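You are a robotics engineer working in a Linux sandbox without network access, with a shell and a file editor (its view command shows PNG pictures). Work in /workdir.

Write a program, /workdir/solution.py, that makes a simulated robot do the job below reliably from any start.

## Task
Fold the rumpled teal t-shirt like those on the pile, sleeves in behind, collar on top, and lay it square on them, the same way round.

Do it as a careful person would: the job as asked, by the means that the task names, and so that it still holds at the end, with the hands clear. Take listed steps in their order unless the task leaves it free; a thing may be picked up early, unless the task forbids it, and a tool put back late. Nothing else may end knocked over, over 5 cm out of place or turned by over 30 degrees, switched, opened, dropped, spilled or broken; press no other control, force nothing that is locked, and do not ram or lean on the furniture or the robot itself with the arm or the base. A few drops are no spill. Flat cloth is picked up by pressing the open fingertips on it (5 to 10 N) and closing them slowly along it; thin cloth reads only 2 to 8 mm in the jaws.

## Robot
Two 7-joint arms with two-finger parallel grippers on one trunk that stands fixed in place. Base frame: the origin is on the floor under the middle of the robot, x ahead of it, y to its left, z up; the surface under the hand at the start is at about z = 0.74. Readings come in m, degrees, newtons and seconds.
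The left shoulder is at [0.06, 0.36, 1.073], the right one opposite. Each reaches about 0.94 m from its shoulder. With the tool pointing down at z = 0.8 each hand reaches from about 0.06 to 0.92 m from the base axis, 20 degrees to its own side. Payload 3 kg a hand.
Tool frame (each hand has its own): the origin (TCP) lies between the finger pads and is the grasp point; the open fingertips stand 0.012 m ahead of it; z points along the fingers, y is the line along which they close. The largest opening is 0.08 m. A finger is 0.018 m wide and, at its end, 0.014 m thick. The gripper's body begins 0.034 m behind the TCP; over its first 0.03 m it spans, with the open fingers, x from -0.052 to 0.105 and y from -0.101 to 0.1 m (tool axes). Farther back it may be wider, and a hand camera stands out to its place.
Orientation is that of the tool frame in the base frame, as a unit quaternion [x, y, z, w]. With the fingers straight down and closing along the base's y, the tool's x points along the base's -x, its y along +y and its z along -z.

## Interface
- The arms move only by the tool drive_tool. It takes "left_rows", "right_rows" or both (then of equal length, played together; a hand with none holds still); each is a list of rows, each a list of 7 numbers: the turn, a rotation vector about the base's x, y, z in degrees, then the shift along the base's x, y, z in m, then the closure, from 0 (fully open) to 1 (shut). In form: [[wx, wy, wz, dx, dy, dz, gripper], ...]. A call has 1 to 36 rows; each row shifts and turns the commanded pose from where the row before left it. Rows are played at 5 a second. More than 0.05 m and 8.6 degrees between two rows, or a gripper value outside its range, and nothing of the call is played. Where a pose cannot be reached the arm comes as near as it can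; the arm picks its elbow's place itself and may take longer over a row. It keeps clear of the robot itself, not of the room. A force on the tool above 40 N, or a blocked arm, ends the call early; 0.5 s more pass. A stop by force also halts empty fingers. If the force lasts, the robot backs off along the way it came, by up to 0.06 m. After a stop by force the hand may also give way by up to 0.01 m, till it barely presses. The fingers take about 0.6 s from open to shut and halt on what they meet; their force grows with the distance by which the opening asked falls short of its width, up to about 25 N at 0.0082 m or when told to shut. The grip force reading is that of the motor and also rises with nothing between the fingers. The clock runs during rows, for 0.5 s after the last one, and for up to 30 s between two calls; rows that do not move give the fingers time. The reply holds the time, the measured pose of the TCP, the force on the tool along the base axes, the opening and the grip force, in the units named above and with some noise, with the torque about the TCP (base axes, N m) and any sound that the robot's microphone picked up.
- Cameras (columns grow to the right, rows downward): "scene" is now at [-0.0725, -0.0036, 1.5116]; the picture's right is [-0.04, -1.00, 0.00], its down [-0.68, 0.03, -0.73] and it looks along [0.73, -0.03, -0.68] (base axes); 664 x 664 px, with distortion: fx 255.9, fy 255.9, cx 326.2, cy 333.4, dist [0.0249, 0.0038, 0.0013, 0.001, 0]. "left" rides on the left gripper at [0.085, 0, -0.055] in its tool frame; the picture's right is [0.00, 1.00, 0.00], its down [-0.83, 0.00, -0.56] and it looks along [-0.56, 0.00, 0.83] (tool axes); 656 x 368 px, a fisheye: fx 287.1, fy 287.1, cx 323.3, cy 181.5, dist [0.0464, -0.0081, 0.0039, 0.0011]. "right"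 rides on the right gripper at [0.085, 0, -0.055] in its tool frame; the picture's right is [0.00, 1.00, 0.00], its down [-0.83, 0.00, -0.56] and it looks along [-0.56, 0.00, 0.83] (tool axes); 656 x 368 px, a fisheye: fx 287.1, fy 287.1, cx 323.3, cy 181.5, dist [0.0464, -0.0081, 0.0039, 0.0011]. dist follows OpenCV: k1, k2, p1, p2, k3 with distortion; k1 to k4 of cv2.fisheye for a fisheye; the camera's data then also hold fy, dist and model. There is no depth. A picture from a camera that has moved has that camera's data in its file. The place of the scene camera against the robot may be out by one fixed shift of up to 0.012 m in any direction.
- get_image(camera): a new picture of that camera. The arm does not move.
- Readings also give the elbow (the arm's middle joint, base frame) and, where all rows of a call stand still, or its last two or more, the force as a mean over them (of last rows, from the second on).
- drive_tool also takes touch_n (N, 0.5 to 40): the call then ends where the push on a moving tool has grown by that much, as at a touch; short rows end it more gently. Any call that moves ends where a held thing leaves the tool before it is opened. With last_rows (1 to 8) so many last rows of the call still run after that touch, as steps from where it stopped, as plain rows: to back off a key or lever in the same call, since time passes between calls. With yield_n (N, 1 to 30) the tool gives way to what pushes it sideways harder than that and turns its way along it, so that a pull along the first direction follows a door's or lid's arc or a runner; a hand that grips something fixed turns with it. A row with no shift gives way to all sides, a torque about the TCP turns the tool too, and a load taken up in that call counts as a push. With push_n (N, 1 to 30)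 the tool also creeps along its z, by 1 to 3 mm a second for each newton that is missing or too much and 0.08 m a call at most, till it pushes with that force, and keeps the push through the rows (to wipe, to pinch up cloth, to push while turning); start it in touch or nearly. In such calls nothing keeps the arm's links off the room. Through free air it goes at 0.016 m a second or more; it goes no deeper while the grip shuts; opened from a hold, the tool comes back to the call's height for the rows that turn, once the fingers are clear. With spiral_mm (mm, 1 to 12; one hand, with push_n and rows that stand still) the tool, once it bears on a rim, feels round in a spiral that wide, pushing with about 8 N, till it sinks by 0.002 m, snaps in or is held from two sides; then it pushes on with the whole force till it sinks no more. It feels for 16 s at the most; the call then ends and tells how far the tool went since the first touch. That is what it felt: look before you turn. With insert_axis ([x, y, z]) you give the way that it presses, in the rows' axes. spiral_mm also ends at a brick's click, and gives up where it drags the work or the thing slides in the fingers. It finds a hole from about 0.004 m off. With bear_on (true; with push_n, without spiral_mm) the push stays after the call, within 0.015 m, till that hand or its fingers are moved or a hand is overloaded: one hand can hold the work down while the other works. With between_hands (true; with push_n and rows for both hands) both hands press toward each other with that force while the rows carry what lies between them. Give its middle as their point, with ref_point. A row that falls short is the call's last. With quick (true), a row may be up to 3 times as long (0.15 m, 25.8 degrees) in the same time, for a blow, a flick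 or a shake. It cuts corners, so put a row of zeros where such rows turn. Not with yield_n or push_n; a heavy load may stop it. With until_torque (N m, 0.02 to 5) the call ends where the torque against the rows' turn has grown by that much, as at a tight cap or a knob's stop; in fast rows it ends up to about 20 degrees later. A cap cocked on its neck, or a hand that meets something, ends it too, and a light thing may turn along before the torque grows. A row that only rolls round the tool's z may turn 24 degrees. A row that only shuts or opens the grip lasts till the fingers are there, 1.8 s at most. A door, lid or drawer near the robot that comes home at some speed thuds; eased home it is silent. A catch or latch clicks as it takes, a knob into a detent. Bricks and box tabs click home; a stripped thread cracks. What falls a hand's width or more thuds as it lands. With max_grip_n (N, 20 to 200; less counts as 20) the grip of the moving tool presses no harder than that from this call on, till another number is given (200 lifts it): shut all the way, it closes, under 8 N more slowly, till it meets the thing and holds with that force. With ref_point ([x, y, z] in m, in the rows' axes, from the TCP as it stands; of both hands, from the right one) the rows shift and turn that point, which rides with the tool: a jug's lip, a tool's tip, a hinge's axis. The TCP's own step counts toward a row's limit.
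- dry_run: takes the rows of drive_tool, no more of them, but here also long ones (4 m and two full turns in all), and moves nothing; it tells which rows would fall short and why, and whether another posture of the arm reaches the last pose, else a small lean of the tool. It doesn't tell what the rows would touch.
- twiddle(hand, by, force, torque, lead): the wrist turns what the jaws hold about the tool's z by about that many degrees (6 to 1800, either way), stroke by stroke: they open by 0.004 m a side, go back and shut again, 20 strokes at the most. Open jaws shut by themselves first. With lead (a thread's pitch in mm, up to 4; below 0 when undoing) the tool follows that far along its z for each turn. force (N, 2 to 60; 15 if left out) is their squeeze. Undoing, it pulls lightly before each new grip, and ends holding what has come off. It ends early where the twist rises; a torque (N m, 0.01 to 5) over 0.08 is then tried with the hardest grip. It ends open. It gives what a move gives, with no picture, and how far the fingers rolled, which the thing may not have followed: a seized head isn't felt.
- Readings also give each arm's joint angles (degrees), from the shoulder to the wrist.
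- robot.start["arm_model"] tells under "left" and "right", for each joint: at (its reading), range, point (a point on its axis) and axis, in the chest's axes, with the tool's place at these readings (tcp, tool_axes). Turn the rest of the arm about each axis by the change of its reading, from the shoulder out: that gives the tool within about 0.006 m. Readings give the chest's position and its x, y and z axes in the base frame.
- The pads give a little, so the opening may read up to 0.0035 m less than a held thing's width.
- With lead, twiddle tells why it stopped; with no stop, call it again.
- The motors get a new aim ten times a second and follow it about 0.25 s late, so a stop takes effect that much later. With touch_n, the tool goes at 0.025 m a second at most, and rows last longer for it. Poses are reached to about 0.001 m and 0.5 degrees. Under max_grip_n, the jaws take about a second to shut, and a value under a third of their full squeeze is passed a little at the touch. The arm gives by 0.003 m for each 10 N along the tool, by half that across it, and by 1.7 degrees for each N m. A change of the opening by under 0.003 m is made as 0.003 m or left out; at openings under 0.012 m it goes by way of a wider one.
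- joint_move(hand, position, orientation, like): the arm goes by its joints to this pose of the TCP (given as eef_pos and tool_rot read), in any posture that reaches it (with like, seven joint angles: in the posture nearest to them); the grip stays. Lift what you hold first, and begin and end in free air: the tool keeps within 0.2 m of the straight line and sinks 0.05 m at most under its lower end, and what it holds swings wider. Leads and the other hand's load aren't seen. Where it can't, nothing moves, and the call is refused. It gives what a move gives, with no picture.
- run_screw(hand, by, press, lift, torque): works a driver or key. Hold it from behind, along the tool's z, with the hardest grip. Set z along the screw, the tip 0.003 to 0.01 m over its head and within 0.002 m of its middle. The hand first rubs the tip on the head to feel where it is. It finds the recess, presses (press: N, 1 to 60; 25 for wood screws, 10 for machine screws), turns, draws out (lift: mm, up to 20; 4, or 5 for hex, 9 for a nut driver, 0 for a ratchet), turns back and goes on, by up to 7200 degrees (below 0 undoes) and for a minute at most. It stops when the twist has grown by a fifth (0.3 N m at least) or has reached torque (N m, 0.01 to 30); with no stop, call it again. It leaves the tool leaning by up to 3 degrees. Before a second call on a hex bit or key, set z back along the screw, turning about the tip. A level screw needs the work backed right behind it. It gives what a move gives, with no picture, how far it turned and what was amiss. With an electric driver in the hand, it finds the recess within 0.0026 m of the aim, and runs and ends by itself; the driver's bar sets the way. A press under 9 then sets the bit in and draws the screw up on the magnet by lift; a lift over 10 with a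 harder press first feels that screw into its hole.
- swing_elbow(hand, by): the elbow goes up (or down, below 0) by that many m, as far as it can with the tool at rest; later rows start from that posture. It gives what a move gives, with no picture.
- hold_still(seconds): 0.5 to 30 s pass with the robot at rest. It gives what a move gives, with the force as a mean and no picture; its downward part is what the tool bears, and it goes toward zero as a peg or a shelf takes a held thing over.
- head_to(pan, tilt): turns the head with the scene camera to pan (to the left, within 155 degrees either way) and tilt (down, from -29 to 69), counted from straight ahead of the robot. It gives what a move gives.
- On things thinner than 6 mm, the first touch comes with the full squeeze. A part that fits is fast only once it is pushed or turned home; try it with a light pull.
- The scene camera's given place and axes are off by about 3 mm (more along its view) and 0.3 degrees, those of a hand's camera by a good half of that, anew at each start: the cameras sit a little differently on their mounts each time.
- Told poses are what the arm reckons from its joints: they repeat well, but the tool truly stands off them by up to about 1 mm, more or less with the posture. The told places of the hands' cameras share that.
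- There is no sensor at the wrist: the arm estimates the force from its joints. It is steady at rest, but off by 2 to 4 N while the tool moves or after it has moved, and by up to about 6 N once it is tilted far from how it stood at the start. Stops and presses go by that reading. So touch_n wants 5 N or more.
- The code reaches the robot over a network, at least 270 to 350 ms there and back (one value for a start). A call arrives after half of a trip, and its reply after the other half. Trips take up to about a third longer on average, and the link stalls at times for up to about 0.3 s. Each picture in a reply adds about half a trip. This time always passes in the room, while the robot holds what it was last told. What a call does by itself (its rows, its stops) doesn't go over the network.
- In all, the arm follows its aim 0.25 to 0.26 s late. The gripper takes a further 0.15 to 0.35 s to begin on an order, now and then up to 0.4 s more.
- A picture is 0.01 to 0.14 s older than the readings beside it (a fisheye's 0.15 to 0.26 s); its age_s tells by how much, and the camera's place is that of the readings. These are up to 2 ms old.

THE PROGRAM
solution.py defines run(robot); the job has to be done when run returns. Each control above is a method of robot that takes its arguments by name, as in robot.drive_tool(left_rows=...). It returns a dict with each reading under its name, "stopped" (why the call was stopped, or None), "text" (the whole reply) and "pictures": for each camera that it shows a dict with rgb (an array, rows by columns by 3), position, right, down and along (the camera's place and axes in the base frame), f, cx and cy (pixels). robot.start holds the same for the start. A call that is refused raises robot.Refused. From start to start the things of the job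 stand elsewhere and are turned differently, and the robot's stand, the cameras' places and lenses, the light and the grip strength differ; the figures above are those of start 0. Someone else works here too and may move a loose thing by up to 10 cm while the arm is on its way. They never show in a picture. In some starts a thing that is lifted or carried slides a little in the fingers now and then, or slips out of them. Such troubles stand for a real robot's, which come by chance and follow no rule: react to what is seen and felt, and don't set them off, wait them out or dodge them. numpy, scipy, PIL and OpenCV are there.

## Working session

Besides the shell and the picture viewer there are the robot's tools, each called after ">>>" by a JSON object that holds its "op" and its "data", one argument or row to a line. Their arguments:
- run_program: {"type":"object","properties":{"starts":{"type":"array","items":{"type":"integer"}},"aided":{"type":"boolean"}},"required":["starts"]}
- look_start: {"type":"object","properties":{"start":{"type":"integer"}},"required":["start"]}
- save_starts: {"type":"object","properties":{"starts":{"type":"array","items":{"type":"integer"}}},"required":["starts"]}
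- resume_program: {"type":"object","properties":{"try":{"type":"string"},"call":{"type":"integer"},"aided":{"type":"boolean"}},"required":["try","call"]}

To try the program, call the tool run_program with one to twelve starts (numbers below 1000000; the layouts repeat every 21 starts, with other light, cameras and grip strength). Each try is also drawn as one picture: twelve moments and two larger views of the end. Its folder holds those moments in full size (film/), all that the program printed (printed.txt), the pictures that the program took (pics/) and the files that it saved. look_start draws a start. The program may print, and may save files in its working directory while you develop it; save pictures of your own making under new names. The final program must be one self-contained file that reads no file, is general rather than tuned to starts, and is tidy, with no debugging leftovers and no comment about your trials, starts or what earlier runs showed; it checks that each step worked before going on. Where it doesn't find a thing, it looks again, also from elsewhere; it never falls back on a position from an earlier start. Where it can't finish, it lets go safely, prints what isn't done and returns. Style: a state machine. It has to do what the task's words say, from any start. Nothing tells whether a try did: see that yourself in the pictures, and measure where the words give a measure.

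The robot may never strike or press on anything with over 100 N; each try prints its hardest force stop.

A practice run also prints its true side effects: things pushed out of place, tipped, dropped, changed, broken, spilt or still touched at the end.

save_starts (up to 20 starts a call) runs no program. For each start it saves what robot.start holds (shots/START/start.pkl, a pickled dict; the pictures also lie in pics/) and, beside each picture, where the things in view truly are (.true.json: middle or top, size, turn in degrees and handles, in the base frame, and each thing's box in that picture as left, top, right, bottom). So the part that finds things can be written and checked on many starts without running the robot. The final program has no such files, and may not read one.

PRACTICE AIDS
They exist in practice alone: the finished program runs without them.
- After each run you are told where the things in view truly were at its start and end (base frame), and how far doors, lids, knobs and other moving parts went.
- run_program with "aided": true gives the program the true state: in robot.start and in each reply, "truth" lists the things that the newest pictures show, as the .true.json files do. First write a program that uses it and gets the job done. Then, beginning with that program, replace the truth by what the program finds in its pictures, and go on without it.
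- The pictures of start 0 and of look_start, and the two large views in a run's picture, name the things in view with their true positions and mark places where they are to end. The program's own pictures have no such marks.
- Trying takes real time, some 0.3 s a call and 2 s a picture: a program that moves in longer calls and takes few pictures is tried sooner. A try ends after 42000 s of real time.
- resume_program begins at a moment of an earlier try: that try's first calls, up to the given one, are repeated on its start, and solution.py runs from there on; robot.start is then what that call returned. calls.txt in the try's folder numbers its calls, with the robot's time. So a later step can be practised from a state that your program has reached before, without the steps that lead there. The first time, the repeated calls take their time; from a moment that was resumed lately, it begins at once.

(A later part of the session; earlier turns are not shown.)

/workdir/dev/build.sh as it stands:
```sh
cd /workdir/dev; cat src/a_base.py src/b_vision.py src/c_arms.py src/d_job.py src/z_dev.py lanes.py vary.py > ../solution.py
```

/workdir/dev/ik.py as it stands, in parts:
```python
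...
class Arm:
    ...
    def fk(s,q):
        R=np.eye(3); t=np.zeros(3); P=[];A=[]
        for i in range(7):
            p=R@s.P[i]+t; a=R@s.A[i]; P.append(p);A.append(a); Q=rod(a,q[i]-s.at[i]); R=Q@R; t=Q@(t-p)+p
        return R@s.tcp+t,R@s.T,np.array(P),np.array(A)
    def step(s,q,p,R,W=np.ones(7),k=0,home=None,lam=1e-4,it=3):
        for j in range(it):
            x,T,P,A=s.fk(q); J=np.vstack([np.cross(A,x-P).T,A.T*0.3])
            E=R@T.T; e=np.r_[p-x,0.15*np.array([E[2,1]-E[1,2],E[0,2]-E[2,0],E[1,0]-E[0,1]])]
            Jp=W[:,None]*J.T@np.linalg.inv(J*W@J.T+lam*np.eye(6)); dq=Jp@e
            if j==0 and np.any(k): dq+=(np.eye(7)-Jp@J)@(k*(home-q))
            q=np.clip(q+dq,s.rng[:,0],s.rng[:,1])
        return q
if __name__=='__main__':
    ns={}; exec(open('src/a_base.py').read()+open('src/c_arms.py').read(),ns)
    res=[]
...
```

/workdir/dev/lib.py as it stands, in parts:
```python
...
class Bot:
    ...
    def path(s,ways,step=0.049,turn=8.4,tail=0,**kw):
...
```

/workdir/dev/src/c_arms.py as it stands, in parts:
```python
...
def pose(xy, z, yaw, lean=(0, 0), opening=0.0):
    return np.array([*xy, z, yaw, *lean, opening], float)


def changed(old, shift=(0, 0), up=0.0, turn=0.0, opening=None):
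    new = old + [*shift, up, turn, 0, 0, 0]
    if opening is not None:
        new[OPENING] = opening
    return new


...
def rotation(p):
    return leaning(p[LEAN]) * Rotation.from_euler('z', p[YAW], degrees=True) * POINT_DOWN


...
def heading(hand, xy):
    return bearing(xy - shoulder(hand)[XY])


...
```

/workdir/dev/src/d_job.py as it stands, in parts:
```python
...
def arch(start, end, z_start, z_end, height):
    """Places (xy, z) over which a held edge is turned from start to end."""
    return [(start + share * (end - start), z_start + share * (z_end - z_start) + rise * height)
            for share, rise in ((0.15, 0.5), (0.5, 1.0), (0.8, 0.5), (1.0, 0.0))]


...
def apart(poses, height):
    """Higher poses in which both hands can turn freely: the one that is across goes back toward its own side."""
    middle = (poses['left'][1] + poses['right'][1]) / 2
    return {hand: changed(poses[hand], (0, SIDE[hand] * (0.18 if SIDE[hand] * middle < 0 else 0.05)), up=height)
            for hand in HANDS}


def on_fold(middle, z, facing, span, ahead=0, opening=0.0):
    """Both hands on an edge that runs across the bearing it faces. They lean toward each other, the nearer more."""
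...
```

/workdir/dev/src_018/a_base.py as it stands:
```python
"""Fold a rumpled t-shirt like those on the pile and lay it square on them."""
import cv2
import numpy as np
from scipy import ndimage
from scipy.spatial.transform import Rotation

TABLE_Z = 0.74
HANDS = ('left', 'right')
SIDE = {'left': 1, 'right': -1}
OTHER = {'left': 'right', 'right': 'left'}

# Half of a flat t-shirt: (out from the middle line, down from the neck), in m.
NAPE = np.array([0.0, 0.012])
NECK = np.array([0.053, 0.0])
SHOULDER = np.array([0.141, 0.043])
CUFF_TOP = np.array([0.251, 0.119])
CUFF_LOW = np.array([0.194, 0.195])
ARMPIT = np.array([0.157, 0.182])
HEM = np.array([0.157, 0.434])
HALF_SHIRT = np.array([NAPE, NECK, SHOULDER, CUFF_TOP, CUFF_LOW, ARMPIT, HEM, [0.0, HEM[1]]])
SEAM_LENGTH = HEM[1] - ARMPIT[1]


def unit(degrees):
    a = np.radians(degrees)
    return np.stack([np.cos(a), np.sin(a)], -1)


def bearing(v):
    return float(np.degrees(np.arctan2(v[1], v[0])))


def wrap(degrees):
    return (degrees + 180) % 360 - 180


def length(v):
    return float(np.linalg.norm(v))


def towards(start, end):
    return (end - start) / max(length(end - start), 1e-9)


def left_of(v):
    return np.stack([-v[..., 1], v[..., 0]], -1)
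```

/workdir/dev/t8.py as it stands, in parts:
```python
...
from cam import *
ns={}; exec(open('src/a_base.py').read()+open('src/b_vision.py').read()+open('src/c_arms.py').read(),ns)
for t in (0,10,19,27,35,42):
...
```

```bash
cd /workdir/dev; cat > jt.py <<'EOF'
import numpy as np, sys
np.set_printoptions(precision=2,suppress=True,linewidth=200)
from ik import Arm
ns={}; exec(open('src/a_base.py').read()+open('src/b_vision.py').read()+open('src/c_arms.py').read()+open('src/d_job.py').read(),ns)
globals().update({k:v for k,v in ns.items() if not k.startswith('__')})
ARM={h:Arm(h) for h in HANDS}
def seed(h,p,q3=0):
    q=np.radians([-SIDE[h]*heading(h,p[:2])-0.65*q3,20,q3,100,-0.6*q3,60,0.]); 
    best=None
    for q7 in(-120,0,80):
        q[6]=np.radians(q7); r=ARM[h].step(q.copy(),p[:3],rotation(p).as_matrix(),it=60); e=np.linalg.norm(ARM[h].fk(r)[0]-p[:3])+np.linalg.norm(ARM[h].fk(r)[1]-rotation(p).as_matrix())
        if best is None or e<best[0]-1e-3: best=(e,r)
    return best[1]
def follow(h,q,poses,show=True):
    out=[]
    for a,b in zip(poses,poses[1:]):
        n=max(2,int(np.linalg.norm(a[:3]-b[:3])/0.01),int(np.linalg.norm(a[3:6]-b[3:6])/2)); qs=[]; worst=0
        for t in np.arange(1,n+1)/n:
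            p=a+t*(b-a); q=ARM[h].step(q,p[:3],rotation(p).as_matrix()); qs.append(np.degrees(q)); x,T,_,_=ARM[h].fk(q); worst=max(worst,np.linalg.norm(x-p[:3])+0.1*np.linalg.norm(T-rotation(p).as_matrix()))
        qs=np.array(qs); out.append((qs,worst))
        if show: print('  ',h[0],b[:6],'q',np.round(qs[-1]),'min q6 %.0f'%qs[:,5].min(),'q7 %.0f..%.0f'%(qs[:,6].min(),qs[:,6].max()),'miss %.3f'%worst)
    return q,out
def rest(h,near=0.57,py=0.487): return pose((near-0.02,py-0.155 if h=='left' else -0.34),1.0,-SIDE[h]*50,opening=.08)
def aside(near=.57): return changed(rest('right',near),(-0.08,-0.18))
def look(y,near=.57): return pose((near+.11,y),1.1,0,(-8,0),.08)
EOF
cat > /tmp/a.py <<'EOF'
import sys; sys.path.insert(0,'/workdir/dev')
from jt import *
for near in (0.57,0.52):
  x=max(near+.012,.545)+.086
  for way in (-1,1):
    f=90*way; nh='left' if way>0 else 'right'; xy=np.array([x,way*.11])
    end=on_fold(xy,.86,f,.126)|{nh:on_fold(xy,.86,f,.126,-20)[nh]}
    st=on_fold(xy*[1,-1],.86,f,.126); L={'left':look(0.05,near),'right':aside(near)}
    print(near,way)
    for h in HANDS:
        q=seed(h,L[h]); follow(h,q,[L[h],apart(st,.02)[h],st[h],end[h],apart(end,.03)[h],L[h]])
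EOF
python3 /tmp/a.py
```

```text
0.57 -1
   l [   0.73    0.16    0.88 -180.    -10.     -0.  ] q [  10.   45.    8.   78.   -3.   67. -162.] min q6 67 q7 -162..18 miss 0.000
   l [   0.73    0.11    0.86 -180.    -10.     -0.  ] q [  14.   50.    8.   73.   -3.   67. -159.] min q6 67 q7 -162..-159 miss 0.000
   l [   0.73   -0.11    0.86 -180.      6.38  -11.47] q [  28.   61.   10.   59.   -4.   49. -146.] min q6 49 q7 -158..-146 miss 0.000
   l [   0.73    0.07    0.89 -180.      6.38  -11.47] q [  11.   40.   13.   92.    0.   39. -160.] min q6 39 q7 -160..-146 miss 0.000
   l [ 0.68  0.05  1.1   0.   -8.    0.  ] q [ 37.  34. -18.  66.  13.  89.  21.] min q6 39 q7 -158..21 miss 0.000
   r [ 0.6  -0.07  0.88  0.   30.    0.  ] q [ 19.  23.   6. 123. -68.  15.  88.] min q6 12 q7 -69..88 miss 0.000
   r [ 0.6   0.11  0.86  0.   30.    0.  ] q [ 31.  40.  13.  99. -59.  31.  88.] min q6 16 q7 88..89 miss 0.000
   r [ 0.6  -0.11  0.86  0.   30.   20.  ] q [ -18.   35.   33.  118. -117.    2.  119.] min q6 -6 q7 89..119 miss 0.013
   r [ 0.6  -0.16  0.89  0.   30.   20.  ] q [ -21.   28.   30.  122. -113.   -5.  116.] min q6 -5 q7 116..119 miss 0.002
   r [ 0.47 -0.52  1.   50.    0.    0.  ] q [  11.   17.  -39.  108. -164.  -33.   98.] min q6 -33 q7 98..119 miss 0.166
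0.57 1
   l [ 0.6   0.07  0.88  0.   30.   -0.  ] q [ 65.  28. -37. 129. -12.   2.  48.] min q6 2 q7 20..48 miss 0.000
   l [ 0.6  -0.11  0.86  0.   30.   -0.  ] q [ 71.  44. -31. 103.  -7.  18.  57.] min q6 3 q7 48..57 miss 0.000
   l [  0.6    0.11   0.86   0.    30.   -20.  ] q [ 14.  27.   5. 135. -24. -18.  42.] min q6 -18 q7 41..56 miss 0.000
   l [  0.6    0.16   0.89   0.    30.   -20.  ] q [ -4.  22.  15. 138. -35. -15.  45.] min q6 -18 q7 43..45 miss 0.000
   l [ 0.68  0.05  1.1   0.   -8.    0.  ] q [ -5.  41.  49.  66. -25.  92.  39.] min q6 -10 q7 38..48 miss 0.000
   r [  0.73  -0.16   0.88 180.   -10.     0.  ] q [   2.   46.   19.   78.  -12.   67. -158.] min q6 48 q7 -158..-72 miss 0.000
   r [  0.73  -0.11   0.86 180.   -10.     0.  ] q [   7.   51.   19.   72.  -12.   68. -154.] min q6 67 q7 -157..-154 miss 0.000
   r [  0.73   0.11   0.86 180.     6.38  11.47] q [  22.   62.   20.   58.  -14.   50. -141.] min q6 50 q7 -154..-141 miss 0.000
   r [  0.73  -0.07   0.89 180.     6.38  11.47] q [   2.   42.   24.   92.  -11.   40. -153.] min q6 40 q7 -153..-142 miss 0.000
   r [ 0.47 -0.52  1.   50.    0.    0.  ] q [-24. -13.   2. 144.   1.  49. -72.] min q6 37 q7 -152..-72 miss 0.000
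0.52 -1
   l [   0.69    0.16    0.88 -180.    -10.     -0.  ] q [  11.   38.    7.   90.   -2.   61. -162.] min q6 61 q7 -162..21 miss 0.000
   l [   0.69    0.11    0.86 -180.    -10.     -0.  ] q [  14.   43.    8.   85.   -2.   61. -158.] min q6 61 q7 -161..-158 miss 0.000
   l [   0.69   -0.11    0.86 -180.     -1.97   -5.96] q [  30.   60.   10.   57.   -3.   62. -144.] min q6 59 q7 -157..-144 miss 0.000
   l [   0.69    0.07    0.89 -180.     -1.97   -5.96] q [  15.   38.   10.   92.   -0.   50. -157.] min q6 50 q7 -157..-145 miss 0.000
   l [ 0.63  0.05  1.1   0.   -8.    0.  ] q [ 41.  23. -17.  83.  10.  83.  23.] min q6 51 q7 -155..23 miss 0.000
   r [ 0.57 -0.07  0.88  0.   30.    0.  ] q [ -4.  23.  32. 127. -82.  23.  98.] min q6 10 q7 -71..98 miss 0.000
   r [ 0.57  0.11  0.86  0.   30.    0.  ] q [ 14.  41.  35. 103. -76.  41.  98.] min q6 24 q7 98..99 miss 0.000
   r [ 0.57 -0.11  0.86  0.   30.   20.  ] q [ -32.   37.   49.  126. -121.   10.  119.] min q6 8 q7 99..119 miss 0.011
   r [ 0.57 -0.16  0.89  0.   30.   20.  ] q [ -39.   29.   49.  130. -118.    3.  117.] min q6 3 q7 117..119 miss 0.002
   r [ 0.42 -0.52  1.   50.    0.    0.  ] q [-133.   55.  113.  148.  -53.   72.  -34.] min q6 -10 q7 -34..114 miss 0.002
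0.52 1
   l [ 0.57  0.07  0.88  0.   30.   -0.  ] q [ 68.  24. -40. 134. -32.   2.  66.] min q6 2 q7 23..66 miss 0.000
   l [ 0.57 -0.11  0.86  0.   30.   -0.  ] q [ 69.  38. -27. 109. -22.  17.  70.] min q6 2 q7 66..70 miss 0.000
   l [  0.57   0.11   0.86   0.    30.   -20.  ] q [ 35.  26. -19. 139. -40. -25.  63.] min q6 -25 q7 62..70 miss 0.000
   l [  0.57   0.16   0.89   0.    30.   -20.  ] q [ 24.  19. -15. 141. -53. -23.  67.] min q6 -24 q7 63..67 miss 0.000
   l [ 0.63  0.05  1.1   0.   -8.    0.  ] q [-19.  38.  65.  82. -28.  87.  45.] min q6 -17 q7 45..83 miss 0.002
   r [  0.69  -0.16   0.88 180.   -10.     0.  ] q [   2.   40.   19.   90.  -10.   62. -157.] min q6 47 q7 -157..-74 miss 0.000
   r [  0.69  -0.11   0.86 180.   -10.     0.  ] q [   6.   44.   19.   85.  -11.   62. -153.] min q6 62 q7 -156..-153 miss 0.000
   r [  0.69   0.11   0.86 180.    -1.97   5.96] q [  24.   61.   20.   57.  -13.   62. -140.] min q6 60 q7 -153..-140 miss 0.000
   r [  0.69  -0.07   0.89 180.    -1.97   5.96] q [   5.   40.   22.   92.   -9.   51. -152.] min q6 51 q7 -152..-141 miss 0.000
   r [ 0.42 -0.52  1.   50.    0.    0.  ] q [-24. -21.  -0. 152.  -0.  49. -74.] min q6 42 q7 -150..-74 miss 0.000
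```

```bash
cd /workdir/dev; cat > /tmp/a.py <<'EOF'
import sys; sys.path.insert(0,'/workdir/dev')
from jt import *
def elb(h,qs): return np.array([ARM[h].fk(np.radians(q))[2][3] for q in qs])
for near in (0.57,0.52):
  x=max(near+.012,.545)+.086
  for way in (-1,1):
    f=90*way; h=nh='left' if way>0 else 'right'
    L={'left':look(0.05,near),'right':aside(near)}
    for back in (20,12):
      hold=np.array([x,-way*(0.206 if way<0 else 0.122)]); start=np.array([x,-way*.27])
      grip=on_fold(hold,.755,f,.126)
      places=[(hold,.785),(start,.795)]+arch(start,start+[0,way*.38],.775,.79,.15)
      P=[L[h],apart(grip,.12)[h],changed(grip[h],up=.07),grip[h]]+[on_fold(xy,z,f,.126,-b*back/20)[h] for (xy,z),b in zip(places,(0,0,0,10,20,20))]
      e=P[-1]; P+=[changed(e,up=.07), pose(e[:2]+[0,SIDE[h]*.03],.93,0), L[h]]
      print(near,way,h,'back',back)
      for inw in (-40,-20,0,20,40,60):
        q=seed(h,L[h],-inw); q0=np.degrees(q[2]); q,o=follow(h,q,P,False); Q=np.vstack([a for a,b in o]); E=elb(h,Q[::3])
        print('    q3 %4.0f'%q0,'grip',np.round(o[2][0][-1]),'end',np.round(o[8][0][-1]),'last q3 %.0f'%np.degrees(q[2]),'miss %.3f'%max(b for a,b in o),'elbow %.2f'%(SIDE[h]*E[:,1]).max(),'maxstep %.0f'%np.abs(np.diff(Q,axis=0)).max())
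EOF
python3 /tmp/a.py
```

```text
0.57 -1 right back 20
    q3   38 grip [-98. -77. 134.  74.  36.  29.  42.] end [-124.  -39.  154.  116.  127.   15.  -84.] last q3 113 miss 0.128 elbow 0.51 maxstep 14
    q3   18 grip [ 30.  67.  27.  71. -74.  44.  93.] end [ -29.   51.   45.  116. -128.   14.  119.] last q3 107 miss 0.008 elbow 0.59 maxstep 10
    q3   -3 grip [ 40.  63.  12.  72. -59.  36.  89.] end [ -29.   51.   45.  116. -128.   14.  119.] last q3 107 miss 0.019 elbow 0.59 maxstep 16
    q3  -24 grip [ 51.  62.  -5.  74. -39.  30.  82.] end [ 37.  42. -23. 127. -42. -31.  70.] last q3 110 miss 0.000 elbow 0.54 maxstep 17
    q3  -42 grip [ 62.  64. -19.  75. -18.  25.  71.] end [ 24.  39.  -7. 130. -27. -27.  49.] last q3 26 miss 0.000 elbow 0.42 maxstep 6
    q3  -13 grip [ 45.  63.   4.  73. -50.  33.  86.] end [ 46.  46. -33. 124. -49. -33.  82.] last q3 -42 miss 0.566 elbow 0.38 maxstep 23
0.57 -1 right back 12
    q3   38 grip [-98. -77. 134.  74.  36.  29.  42.] end [-146.  -37.  164.  131.  -13.  -21.   40.] last q3 140 miss 0.262 elbow 0.42 maxstep 16
    q3   18 grip [ 30.  67.  27.  71. -74.  44.  93.] end [ -12.   41.   30.  116. -118.   12.  119.] last q3 109 miss 0.006 elbow 0.56 maxstep 10
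    q3   -3 grip [ 40.  63.  12.  72. -59.  36.  89.] end [ -10.   41.   28.  116. -118.   11.  119.] last q3 109 miss 0.015 elbow 0.55 maxstep 11
    q3  -24 grip [ 51.  62.  -5.  74. -39.  30.  82.] end [ 49.  43. -34. 126. -47. -25.  79.] last q3 23 miss 0.000 elbow 0.39 maxstep 16
    q3  -42 grip [ 62.  64. -19.  75. -18.  25.  71.] end [ 39.  39. -20. 130. -26. -21.  54.] last q3 5 miss 0.000 elbow 0.42 maxstep 7
    q3  -13 grip [ 45.  63.   4.  73. -50.  33.  86.] end [ 58.  49. -46. 122. -58. -31.  97.] last q3 -42 miss 0.588 elbow 0.38 maxstep 17
0.57 1 left back 20
    q3   15 grip [ 47.  53.  -7.  92. -50.  20.  89.] end [ 41.  43. -27. 126. -45. -33.  75.] last q3 53 miss 0.001 elbow 0.40 maxstep 23
    q3   -2 grip [ 59.  55. -19.  94. -29.  14.  77.] end [ 28.  40. -11. 129. -32. -28.  55.] last q3 46 miss 0.000 elbow 0.38 maxstep 8
    q3  -19 grip [ 68.  58. -28.  96.  -4.  12.  60.] end [ 16.  39.   4. 131. -14. -26.  34.] last q3 29 miss 0.000 elbow 0.34 maxstep 5
    q3  -36 grip [ 76.  62. -35.  95.  21.  13.  42.] end [  3.  41.  23. 132.  10. -25.   6.] last q3 0 miss 0.000 elbow 0.32 maxstep 6
    q3  -52 grip [ 84.  69. -44.  92.  45.  18.  27.] end [ 51.  38. -22. 116. 128.  13. -88.] last q3 -42 miss 0.000 elbow 0.23 maxstep 11
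    q3  -65 grip [ 91.  78. -54.  90.  64.  26.  18.] end [ 79.  51. -50. 120. 125.  30. -66.] last q3 -64 miss 0.000 elbow 0.16 maxstep 6
0.57 1 left back 12
    q3   15 grip [ 47.  53.  -7.  92. -50.  20.  89.] end [ 52.  45. -38. 124. -52. -27.  86.] last q3 42 miss 0.000 elbow 0.36 maxstep 22
    q3   -2 grip [ 59.  55. -19.  94. -29.  14.  77.] end [ 42.  39. -23. 129. -32. -22.  61.] last q3 31 miss 0.000 elbow 0.34 maxstep 9
    q3  -19 grip [ 68.  58. -28.  96.  -4.  12.  60.] end [ 33.  37. -11. 131. -11. -21.  38.] last q3 12 miss 0.000 elbow 0.31 maxstep 5
    q3  -36 grip [ 76.  62. -35.  95.  21.  13.  42.] end [ 24.  37.   4. 131.  14. -21.  11.] last q3 -16 miss 0.000 elbow 0.27 maxstep 5
    q3  -52 grip [ 84.  69. -44.  92.  45.  18.  27.] end [  3.  43.  32. 124.  53. -27. -35.] last q3 -44 miss 0.001 elbow 0.30 maxstep 24
    q3  -65 grip [ 91.  78. -54.  90.  64.  26.  18.] end [ 81.  53. -49. 119. 117.  22. -58.] last q3 -64 miss 0.000 elbow 0.16 maxstep 6
0.52 -1 right back 20
    q3   35 grip [-88. -79. 127.  81.  49.  30.  37.] end [-107.  -41.  139.  124.  131.   22.  -80.] last q3 33 miss 0.000 elbow 0.28 maxstep 9
    q3   18 grip [-97. -69. 140.  83.  23.  23.  50.] end [-144.  -38.  163.  136.  -29.  -33.   56.] last q3 132 miss 0.325 elbow 0.46 maxstep 27
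    q3   -2 grip [ 30.  63.  29.  78. -77.  44.  99.] end [ -37.   54.   53.  124. -132.   22.  119.] last q3 111 miss 0.016 elbow 0.62 maxstep 8
    q3  -21 grip [ 41.  59.  12.  79. -62.  36.  96.] end [ -37.   54.   53.  124. -132.   22.  119.] last q3 111 miss 0.028 elbow 0.62 maxstep 12
    q3  -32 grip [ 49.  58.   2.  80. -51.  31.  92.] end [ 54.  45. -38. 132. -43. -33.  79.] last q3 -61 miss 0.511 elbow 0.41 maxstep 28
    q3   11 grip [ 23.  67.  38.  78. -86.  50. 100.] end [ -37.   54.   53.  124. -132.   22.  119.] last q3 111 miss 0.006 elbow 0.62 maxstep 14
0.52 -1 right back 12
    q3   35 grip [-88. -79. 127.  81.  49.  30.  37.] end [-106.  -43.  141.  121.  126.   13.  -73.] last q3 33 miss 0.000 elbow 0.28 maxstep 12
    q3   18 grip [-97. -69. 140.  83.  23.  23.  50.] end [-140.  -35.  164.  137.  -11.  -24.   41.] last q3 137 miss 0.141 elbow 0.44 maxstep 10
    q3   -2 grip [ 30.  63.  29.  78. -77.  44.  99.] end [ -24.   43.   43.  124. -123.   21.  119.] last q3 112 miss 0.011 elbow 0.60 maxstep 8
    q3  -21 grip [ 41.  59.  12.  79. -62.  36.  96.] end [ -23.   43.   42.  124. -123.   20.  119.] last q3 112 miss 0.021 elbow 0.60 maxstep 8
    q3  -32 grip [ 49.  58.   2.  80. -51.  31.  92.] end [ -23.   43.   42.  124. -123.   20.  119.] last q3 112 miss 0.027 elbow 0.60 maxstep 12
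    q3   11 grip [ 23.  67.  38.  78. -86.  50. 100.] end [ -25.   44.   44.  124. -123.   22.  119.] last q3 112 miss 0.004 elbow 0.61 maxstep 14
0.52 1 left back 20
    q3   19 grip [ 44.  49.  -1.  97. -62.  22. 100.] end [ -37.   54.   53.  124. -132.   22.  119.] last q3 71 miss 0.035 elbow 0.48 maxstep 21
    q3    2 grip [ 57.  50. -15.  99. -44.  15.  90.] end [ 49.  42. -32. 133. -40. -33.  73.] last q3 58 miss 0.025 elbow 0.40 maxstep 22
    q3  -16 grip [ 68.  53. -26. 102. -19.  11.  74.] end [ 35.  38. -16. 136. -28. -32.  54.] last q3 52 miss 0.000 elbow 0.37 maxstep 11
    q3  -36 grip [ 78.  57. -33. 102.   9.  10.  53.] end [ 18.  36.   5. 138.  -9. -30.  31.] last q3 30 miss 0.000 elbow 0.33 maxstep 5
    q3  -55 grip [ 87.  64. -41. 100.  39.  14.  33.] end [ -6.  42.  35. 137.  23. -31.  -9.] last q3 -16 miss 0.000 elbow 0.34 maxstep 10
    q3  -71 grip [ 96.  74. -53.  97.  64.  23.  19.] end [ 85.  49. -52. 126. 130.  30. -69.] last q3 -70 miss 0.000 elbow 0.16 maxstep 6
0.52 1 left back 12
    q3   19 grip [ 44.  49.  -1.  97. -62.  22. 100.] end [ -23.   43.   42.  124. -123.   20.  119.] last q3 66 miss 0.025 elbow 0.43 maxstep 9
    q3    2 grip [ 57.  50. -15.  99. -44.  15.  90.] end [ 61.  45. -44. 132. -46. -31.  84.] last q3 42 miss 0.000 elbow 0.35 maxstep 24
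    q3  -16 grip [ 68.  53. -26. 102. -19.  11.  74.] end [ 49.  38. -27. 136. -26. -26.  58.] last q3 29 miss 0.000 elbow 0.33 maxstep 9
    q3  -36 grip [ 78.  57. -33. 102.   9.  10.  53.] end [ 36.  35. -10. 138.  -3. -24.  33.] last q3 2 miss 0.000 elbow 0.30 maxstep 4
    q3  -55 grip [ 87.  64. -41. 100.  39.  14.  33.] end [ 17.  36.  16. 136.  28. -26.  -2.] last q3 -38 miss 0.000 elbow 0.27 maxstep 9
    q3  -71 grip [ 96.  74. -53.  97.  64.  23.  19.] end [ 86.  51. -50. 124. 123.  22. -62.] last q3 -69 miss 0.000 elbow 0.16 maxstep 7
```

```bash
cd /workdir/dev; grep -n "def fold_in_half" -A75 src_018/d_job.py | head -150; cat dig.sh
```

```text
494:    def fold_in_half(self):
495-        """Carries the middle of the hem over to the collar."""
496-        box = self.box
497-        point = box.foot + (SIDE_OPENING / 2 - 0.004) * box.axis
498-        fold = box.foot + (box.length - self.pile.length + 0.012) * box.axis
499-        end = 2 * fold - point - 0.015 * box.axis
500-        places = zip(arch(point, end, 0.765, 0.785, HALF_ARCH), (0, 10, 25, 28), (0.025, 0.04, 0.04, 0.03))
501-        places = [(xy, z, -tilt * box.axis, step) for (xy, z), tilt, step in places]
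502-        for _, grip in self.pinch_options('left', point, bearing(box.across), SIDE_OPENING)[:4]:
503-            legs = [{'left': self.above_pile(reaching('left', xy, z, grip[YAW], lean)), 'step': step}
504-                    for xy, z, lean, step in places]
505-            self.note('half', grip, legs[-1]['left'])
506-            if self.get_ready({'left': grip}, legs):
507-                self.grab({'left': grip}, 0.03)
508-                self.arms.move(*legs, *self.arms.releasing({'left': legs[-1]['left']}, shift=0.012 * box.axis))
509-                self.stage = 'packet'
510-                return self.inspect
511-        return self.take_tip
512-
513-    def packet_is_neat(self, axis):
514-        self.box = box = Oblong(self.shirt, axis)
515-        self.note('packet', 'foot', box.foot, bearing(box.axis), 'widths', box.widths, 'length', box.length, 'wavy', box.wavy, 'skew', box.skew, 'fill', box.fill, 'notch', box.notch)
516-        return abs(box.width - self.width) < 0.06 and abs(box.length - self.pile.length) < 0.06
517-
518-    def turn_over(self):
519-        """Lays the folded shirt down front up, the same way round as the pile, on the right of the mat."""
520-        if not self.carry(bearing(-self.box.axis), TABLE_Z, self.parking, self.home.axis, TABLE_Z):
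521-            return self.take_tip
522-        self.stage = 'turned'
523-        return self.inspect
524-
525-    def fetch_pile(self):
526-        """Slides the pile to where both hands reach it."""
527-        if not self.measure_pile(self.look_at_pile(self.pile.centre), self.pile.centre):
528-            raise Interrupted('the pile is not in view')
529-        self.home = self.pile
530-        goal = np.array([max(self.near + 0.11, 0.66), self.parking[1] + 0.3])
531-        self.push_pile(goal, 1, 10, 0.011)
532-        if not self.measure_pile(self.look_at_pile(goal), goal):
533-            raise Interrupted('the pile is not in view')
534-        return self.inspect
535-
536-    def lay_on_pile(self):
537-        """Lays the folded shirt on the pile."""
538-        pile = self.pile
539-        foot = pile.foot + (pile.length - self.box.length) / 2 * pile.axis
540-        if not self.carry(bearing(self.box.axis), TABLE_Z, foot, pile.axis, self.pile_top):
541-            self.stage = 'loose'
542-            return self.return_pile
543-        self.stage = 'laid'
544-        self.look_at_pile(pile.centre)
545-        return self.return_pile
546-
547-    def return_pile(self):
548-        """Slides the pile back to where it stood."""
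549-        self.arms.move({'right': self.resting('right')})
550-        self.push_pile(self.home.centre, -1, 40, 0.014)
551-        self.pile = self.home
552-        return self.verify if self.stage == 'laid' else self.inspect
553-
554-    def verify(self):
555-        self.look_at_pile(self.pile.centre)
556-        self.arms.move({'left': self.looking(self.middle + 0.1)}, {})
557-        self.picture('left')
558-        return None
559-
560-    def recover(self):
561-        """Puts down over the mat whatever is held, opens the hands and starts again from a look."""
562-        arms = self.arms
563-        holding = arms.holding()
564-        if any(arms.aim[hand][0] < self.near + 0.1 or arms.aim[hand][Z] > 0.85 for hand in holding):
565-            shift = np.array([self.near + 0.22, self.middle]) - np.mean([arms.aim[hand][XY] for hand in holding], 0)
566-            places = {hand: arms.aim[hand][XY] + shift for hand in holding}
567-            for z in (1.0, 0.82):
568-                arms.play(arms.plan([{hand: reaching(hand, places[hand], z, arms.aim[hand][YAW]) if hand in holding
569-                                      else self.resting(hand) for hand in HANDS}]))
# dig.sh run lanes...
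r=$1; shift
for k in "$@"; do echo "== $k"; python3 - /workdir/runs/${r}_start$k/log.txt <<'P'
import sys,re
out=[];t='0';pic=''
for l in open(sys.argv[1]):
    l=l.rstrip()
    m=re.match(r'   c\d+ t=([\d.]+)',l)
    if m: t=m.group(1).split('.')[0]; continue
    if l.startswith('   c'): pic=l.split()[0][1:]; continue
    if re.match(r'state (choose|inspect|survey|trail)|lane|pile|hang|sides \(\)|try|lifted|over|laid|halved',l): continue
    if l.startswith('stage'): l='\n[p%s t%s] '%(pic,t)+l.split(' area')[0][6:]
    if l.startswith('sides'): l='S'
    l=l.replace('state ','>').replace('length ','L').replace('; the commanded pose is now the measured one','')
    l=re.sub(r" yaws \{'left': (\S+), 'right': (\S+)\} sleeve",r' \1 \2',l)
    out.append(l[:210])
print(' '.join(out))
P
done
```

```bash
cd /workdir/dev; for k in 0 1 2 3 4 5 6 7 8 9 10 11; do echo -n "$k: "; ls ../runs/018_start$k/p*packet* 2>/dev/null | xargs -n1 basename | tr '\n' ' '; echo; done; grep -h "^packet\|^half\|^strip" ../runs/018_start*/log.txt | cut -c1-200; python3 top.py 018 4 380 0:packet 1:packet 2:packet 3:packet 4:packet 5:packet 6:packet 7:packet 8:packet 10:packet 11:packet 2>&1 | tail -3
```

```text
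0: p072_packet_left.json p072_packet_left.png 
1: p084_packet_left.json p084_packet_left.png 
2: p078_packet_left.json p078_packet_left.png 
3: p072_packet_left.json p072_packet_left.png 
4: p084_packet_left.json p084_packet_left.png 
5: p073_packet_left.json p073_packet_left.png 
6: 
7: p088_packet_left.json p088_packet_left.png 
8: p087_packet_left.json p087_packet_left.png 
9: 
10: p088_packet_left.json p088_packet_left.png 
11: p079_packet_left.json p079_packet_left.png 
strip centre [0.662,0.077] 89.09 widths [0.174,0.183] length 0.4261 wavy 0.003584 skew -2.73 notch 0.0213
half [0.659,-0.122,0.755,-0.911,0.0,-0.0,0.035] [0.665,0.262,0.785,-0.911,-0.445,-27.996,0.0]
packet foot [0.662,0.068] 89.76 widths [0.182,0.181] length 0.2204 wavy 0.0125 skew -0.673 fill 0.9052 notch 0.01575
packet foot [0.589,-0.148] -1.183 widths [0.192,0.208] length 0.2392 wavy 0.01954 skew -4.797 fill 0.9133 notch 0.01286
packet foot [0.589,-0.147] -1.737 widths [0.192,0.209] length 0.2398 wavy 0.01653 skew -4.893 fill 0.9099 notch 0.01381
strip centre [0.626,0.016] -90.42 widths [0.18,0.179] length 0.4276 wavy 0.005018 skew 0.2071 notch 0.01226
half [0.628,0.217,0.755,-0.416,0.0,-0.0,0.035] [0.625,-0.17,0.785,-0.416,14.796,14.323,0.0]
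packet foot [0.633,0.022] -93.9 widths [0.185,0.176] length 0.2081 wavy 0.003084 skew -3.074 fill 0.937 notch 0.01016
packet foot [0.532,-0.086] -3.181 widths [0.184,0.207] length 0.2281 wavy 0.005563 skew 1.951 fill 0.9002 notch 0.01287
packet foot [0.531,-0.086] -2.917 widths [0.183,0.208] length 0.2291 wavy 0.006578 skew 1.507 fill 0.8957 notch 0.01307
strip centre [0.659,-0.026] -90.4 widths [0.178,0.178] length 0.4272 wavy 0.006593 skew -0.4681 notch 0.01429
half [0.661,0.174,0.755,-0.397,0.0,-0.0,0.035] [0.658,-0.211,0.785,-0.397,27.687,1.767,0.0]
packet foot [0.673,-0.028] -96.4 widths [0.194,0.175] length 0.2165 wavy 0.007618 skew -10.12 fill 0.8863 notch 0.01969
packet foot [0.578,-0.15] 3.025 widths [0.185,0.202] length 0.2143 wavy 0.02224 skew 2.015 fill 0.8937 notch 0.01462
packet foot [0.578,-0.15] 3.02 widths [0.185,0.203] length 0.2144 wavy 0.02226 skew 1.998 fill 0.8934 notch 0.01546
strip centre [0.665,-0.035] -89.83 widths [0.178,0.186] length 0.4247 wavy 0.006686 skew -0.4636 notch 0.01587
half [0.665,0.164,0.755,0.166,0.0,0.0,0.035] [0.666,-0.213,0.785,0.166,28.969,0.503,0.0]
packet foot [0.67,-0.03] -91.85 widths [0.188,0.186] length 0.215 wavy 0.003006 skew -2.936 fill 0.9276 notch 0.01522
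packet foot [0.595,-0.164] 11.48 widths [0.175,0.272] length 0.24 wavy 0.03421 skew 14.52 fill 0.9211 notch 0.01222
packet foot [0.595,-0.164] 11.61 widths [0.174,0.272] length 0.2407 wavy 0.03714 skew 14.31 fill 0.9189 notch 0.01422
packet foot [0.596,-0.158] 10.6 widths [0.183,0.273] length 0.2352 wavy 0.008548 skew 9.058 fill 0.9046 notch 0.01424
packet foot [0.599,-0.157] 10.3 widths [0.183,0.272] length 0.2348 wavy 0.01049 skew 9.359 fill 0.9031 notch 0.01413
packet foot [0.6,-0.155] 9.431 widths [0.184,0.272] length 0.2335 wavy 0.009801 skew 8.512 fill 0.9047 notch 0.0138
strip centre [0.628,-0.005] -88.79 widths [0.182,0.182] length 0.4173 wavy 0.009001 skew 10.81 notch 0.01507
half [0.623,0.19,0.755,1.211,0.0,0.0,0.035] [0.631,-0.17,0.785,1.211,15.532,13.026,0.0]
packet foot [0.638,0.002] -91.99 widths [0.187,0.187] length 0.2194 wavy 0.009435 skew 0.5533 fill 0.9146 notch 0.01765
packet foot [0.536,-0.164] 12.66 widths [0.195,0.253] length 0.258 wavy 0.01266 skew 7.277 fill 0.9066 notch 0.0155
packet foot [0.535,-0.165] 12.62 widths [0.195,0.253] length 0.2582 wavy 0.01324 skew 7.437 fill 0.9056 notch 0.01634
packet foot [0.536,-0.162] 11.74 widths [0.194,0.255] length 0.2588 wavy 0.01243 skew 6.241 fill 0.9077 notch 0.01442
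packet foot [0.538,-0.16] 10.29 widths [0.197,0.255] length 0.2599 wavy 0.01302 skew 5.178 fill 0.9047 notch 0.01538
packet foot [0.54,-0.16] 9.89 widths [0.197,0.255] length 0.259 wavy 0.0164 skew 4.57 fill 0.9025 notch 0.01647
strip centre [0.624,0.075] 89.75 widths [0.173,0.172] length 0.4271 wavy 0.007526 skew -3.454 notch 0.01781
half [0.623,-0.125,0.755,-0.247,0.0,-0.0,0.035] [0.625,0.258,0.785,-0.247,-0.121,-28.0,0.0]
packet foot [0.622,0.078] 88.69 widths [0.183,0.174] length 0.2217 wavy 0.002541 skew 1.797 fill 0.9003 notch 0.01908
packet foot [0.533,-0.091] -2.335 widths [0.19,0.213] length 0.2495 wavy 0.01079 skew -6.917 fill 0.9109 notch 0.01729
packet foot [0.533,-0.091] -2.37 widths [0.19,0.213] length 0.2476 wavy 0.0106 skew -6.467 fill 0.9175 notch 0.01539
strip centre [0.628,0.025] -90.18 widths [0.169,0.178] length 0.4203 wavy 0.006742 skew -3.328 notch 0.01409
half [0.629,0.222,0.755,-0.181,0.0,-0.0,0.035] [0.628,-0.151,0.785,-0.181,11.982,17.297,0.0]
packet foot [0.634,0.029] -90.81 widths [0.194,0.179] length 0.2105 wavy 0.004273 skew 1.75 fill 0.931 notch 0.01448
packet foot [0.508,-0.089] 2.872 widths [0.186,0.195] length 0.237 wavy 0.002191 skew 1.332 fill 0.9197 notch 0.01359
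packet foot [0.508,-0.088] 2.735 widths [0.185,0.196] length 0.237 wavy 0.002557 skew 0.9575 fill 0.9179 notch 0.01351
strip centre [0.622,0.077] 89.43 widths [0.175,0.181] length 0.4308 wavy 0.003247 skew -1.913 notch 0.01534
half [0.62,-0.125,0.755,-0.574,0.0,-0.0,0.035] [0.624,0.265,0.785,-0.574,-0.281,-27.999,0.0]
packet foot [0.629,0.073] 92.44 widths [0.188,0.181] length 0.2293 wavy 0.002377 skew 4.227 fill 0.8998 notch 0.02287
packet foot [0.544,-0.139] -7.822 widths [0.182,0.245] length 0.2408 wavy 0.01419 skew -11.42 fill 0.9061 notch 0.0185
packet foot [0.544,-0.139] -7.842 widths [0.181,0.245] length 0.2411 wavy 0.0137 skew -11.44 fill 0.9066 notch 0.0168
strip centre [0.663,-0.009] -90.38 widths [0.18,0.178] length 0.4236 wavy 0.00531 skew 3.757 notch 0.0142
half [0.664,0.189,0.755,-0.383,0.0,-0.0,0.035] [0.661,-0.188,0.785,-0.383,23.846,6.452,0.0]
packet foot [0.673,0.006] -95.51 widths [0.185,0.173] length 0.2336 wavy 0.006146 skew -1.524 fill 0.9147 notch 0.01264
packet foot [0.586,-0.151] 6.833 widths [0.18,0.193] length 0.2548 wavy 0.01866 skew 7.132 fill 0.9367 notch 0.0127
packet foot [0.586,-0.152] 6.998 widths [0.18,0.193] length 0.2547 wavy 0.01875 skew 7.163 fill 0.9366 notch 0.01253
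strip centre [0.625,-0.036] -90.95 widths [0.18,0.173] length 0.4228 wavy 0.005287 skew 2.926 notch 0.0147
half [0.629,0.161,0.755,-0.954,0.0,-0.0,0.035] [0.622,-0.218,0.785,-0.954,21.392,6.499,0.0]
packet foot [0.633,-0.033] -92.52 widths [0.192,0.178] length 0.2145 wavy 0.006687 skew -0.9989 fill 0.9082 notch 0.01783
packet foot [0.545,-0.146] 0.8196 widths [0.217,0.293] length 0.2394 wavy 0.01648 skew 2.57 fill 0.9162 notch 0.01323
10basename: missing operand
Try 'basename --help' for more information.
basename: missing operand
Try 'basename --help' for more information.
```

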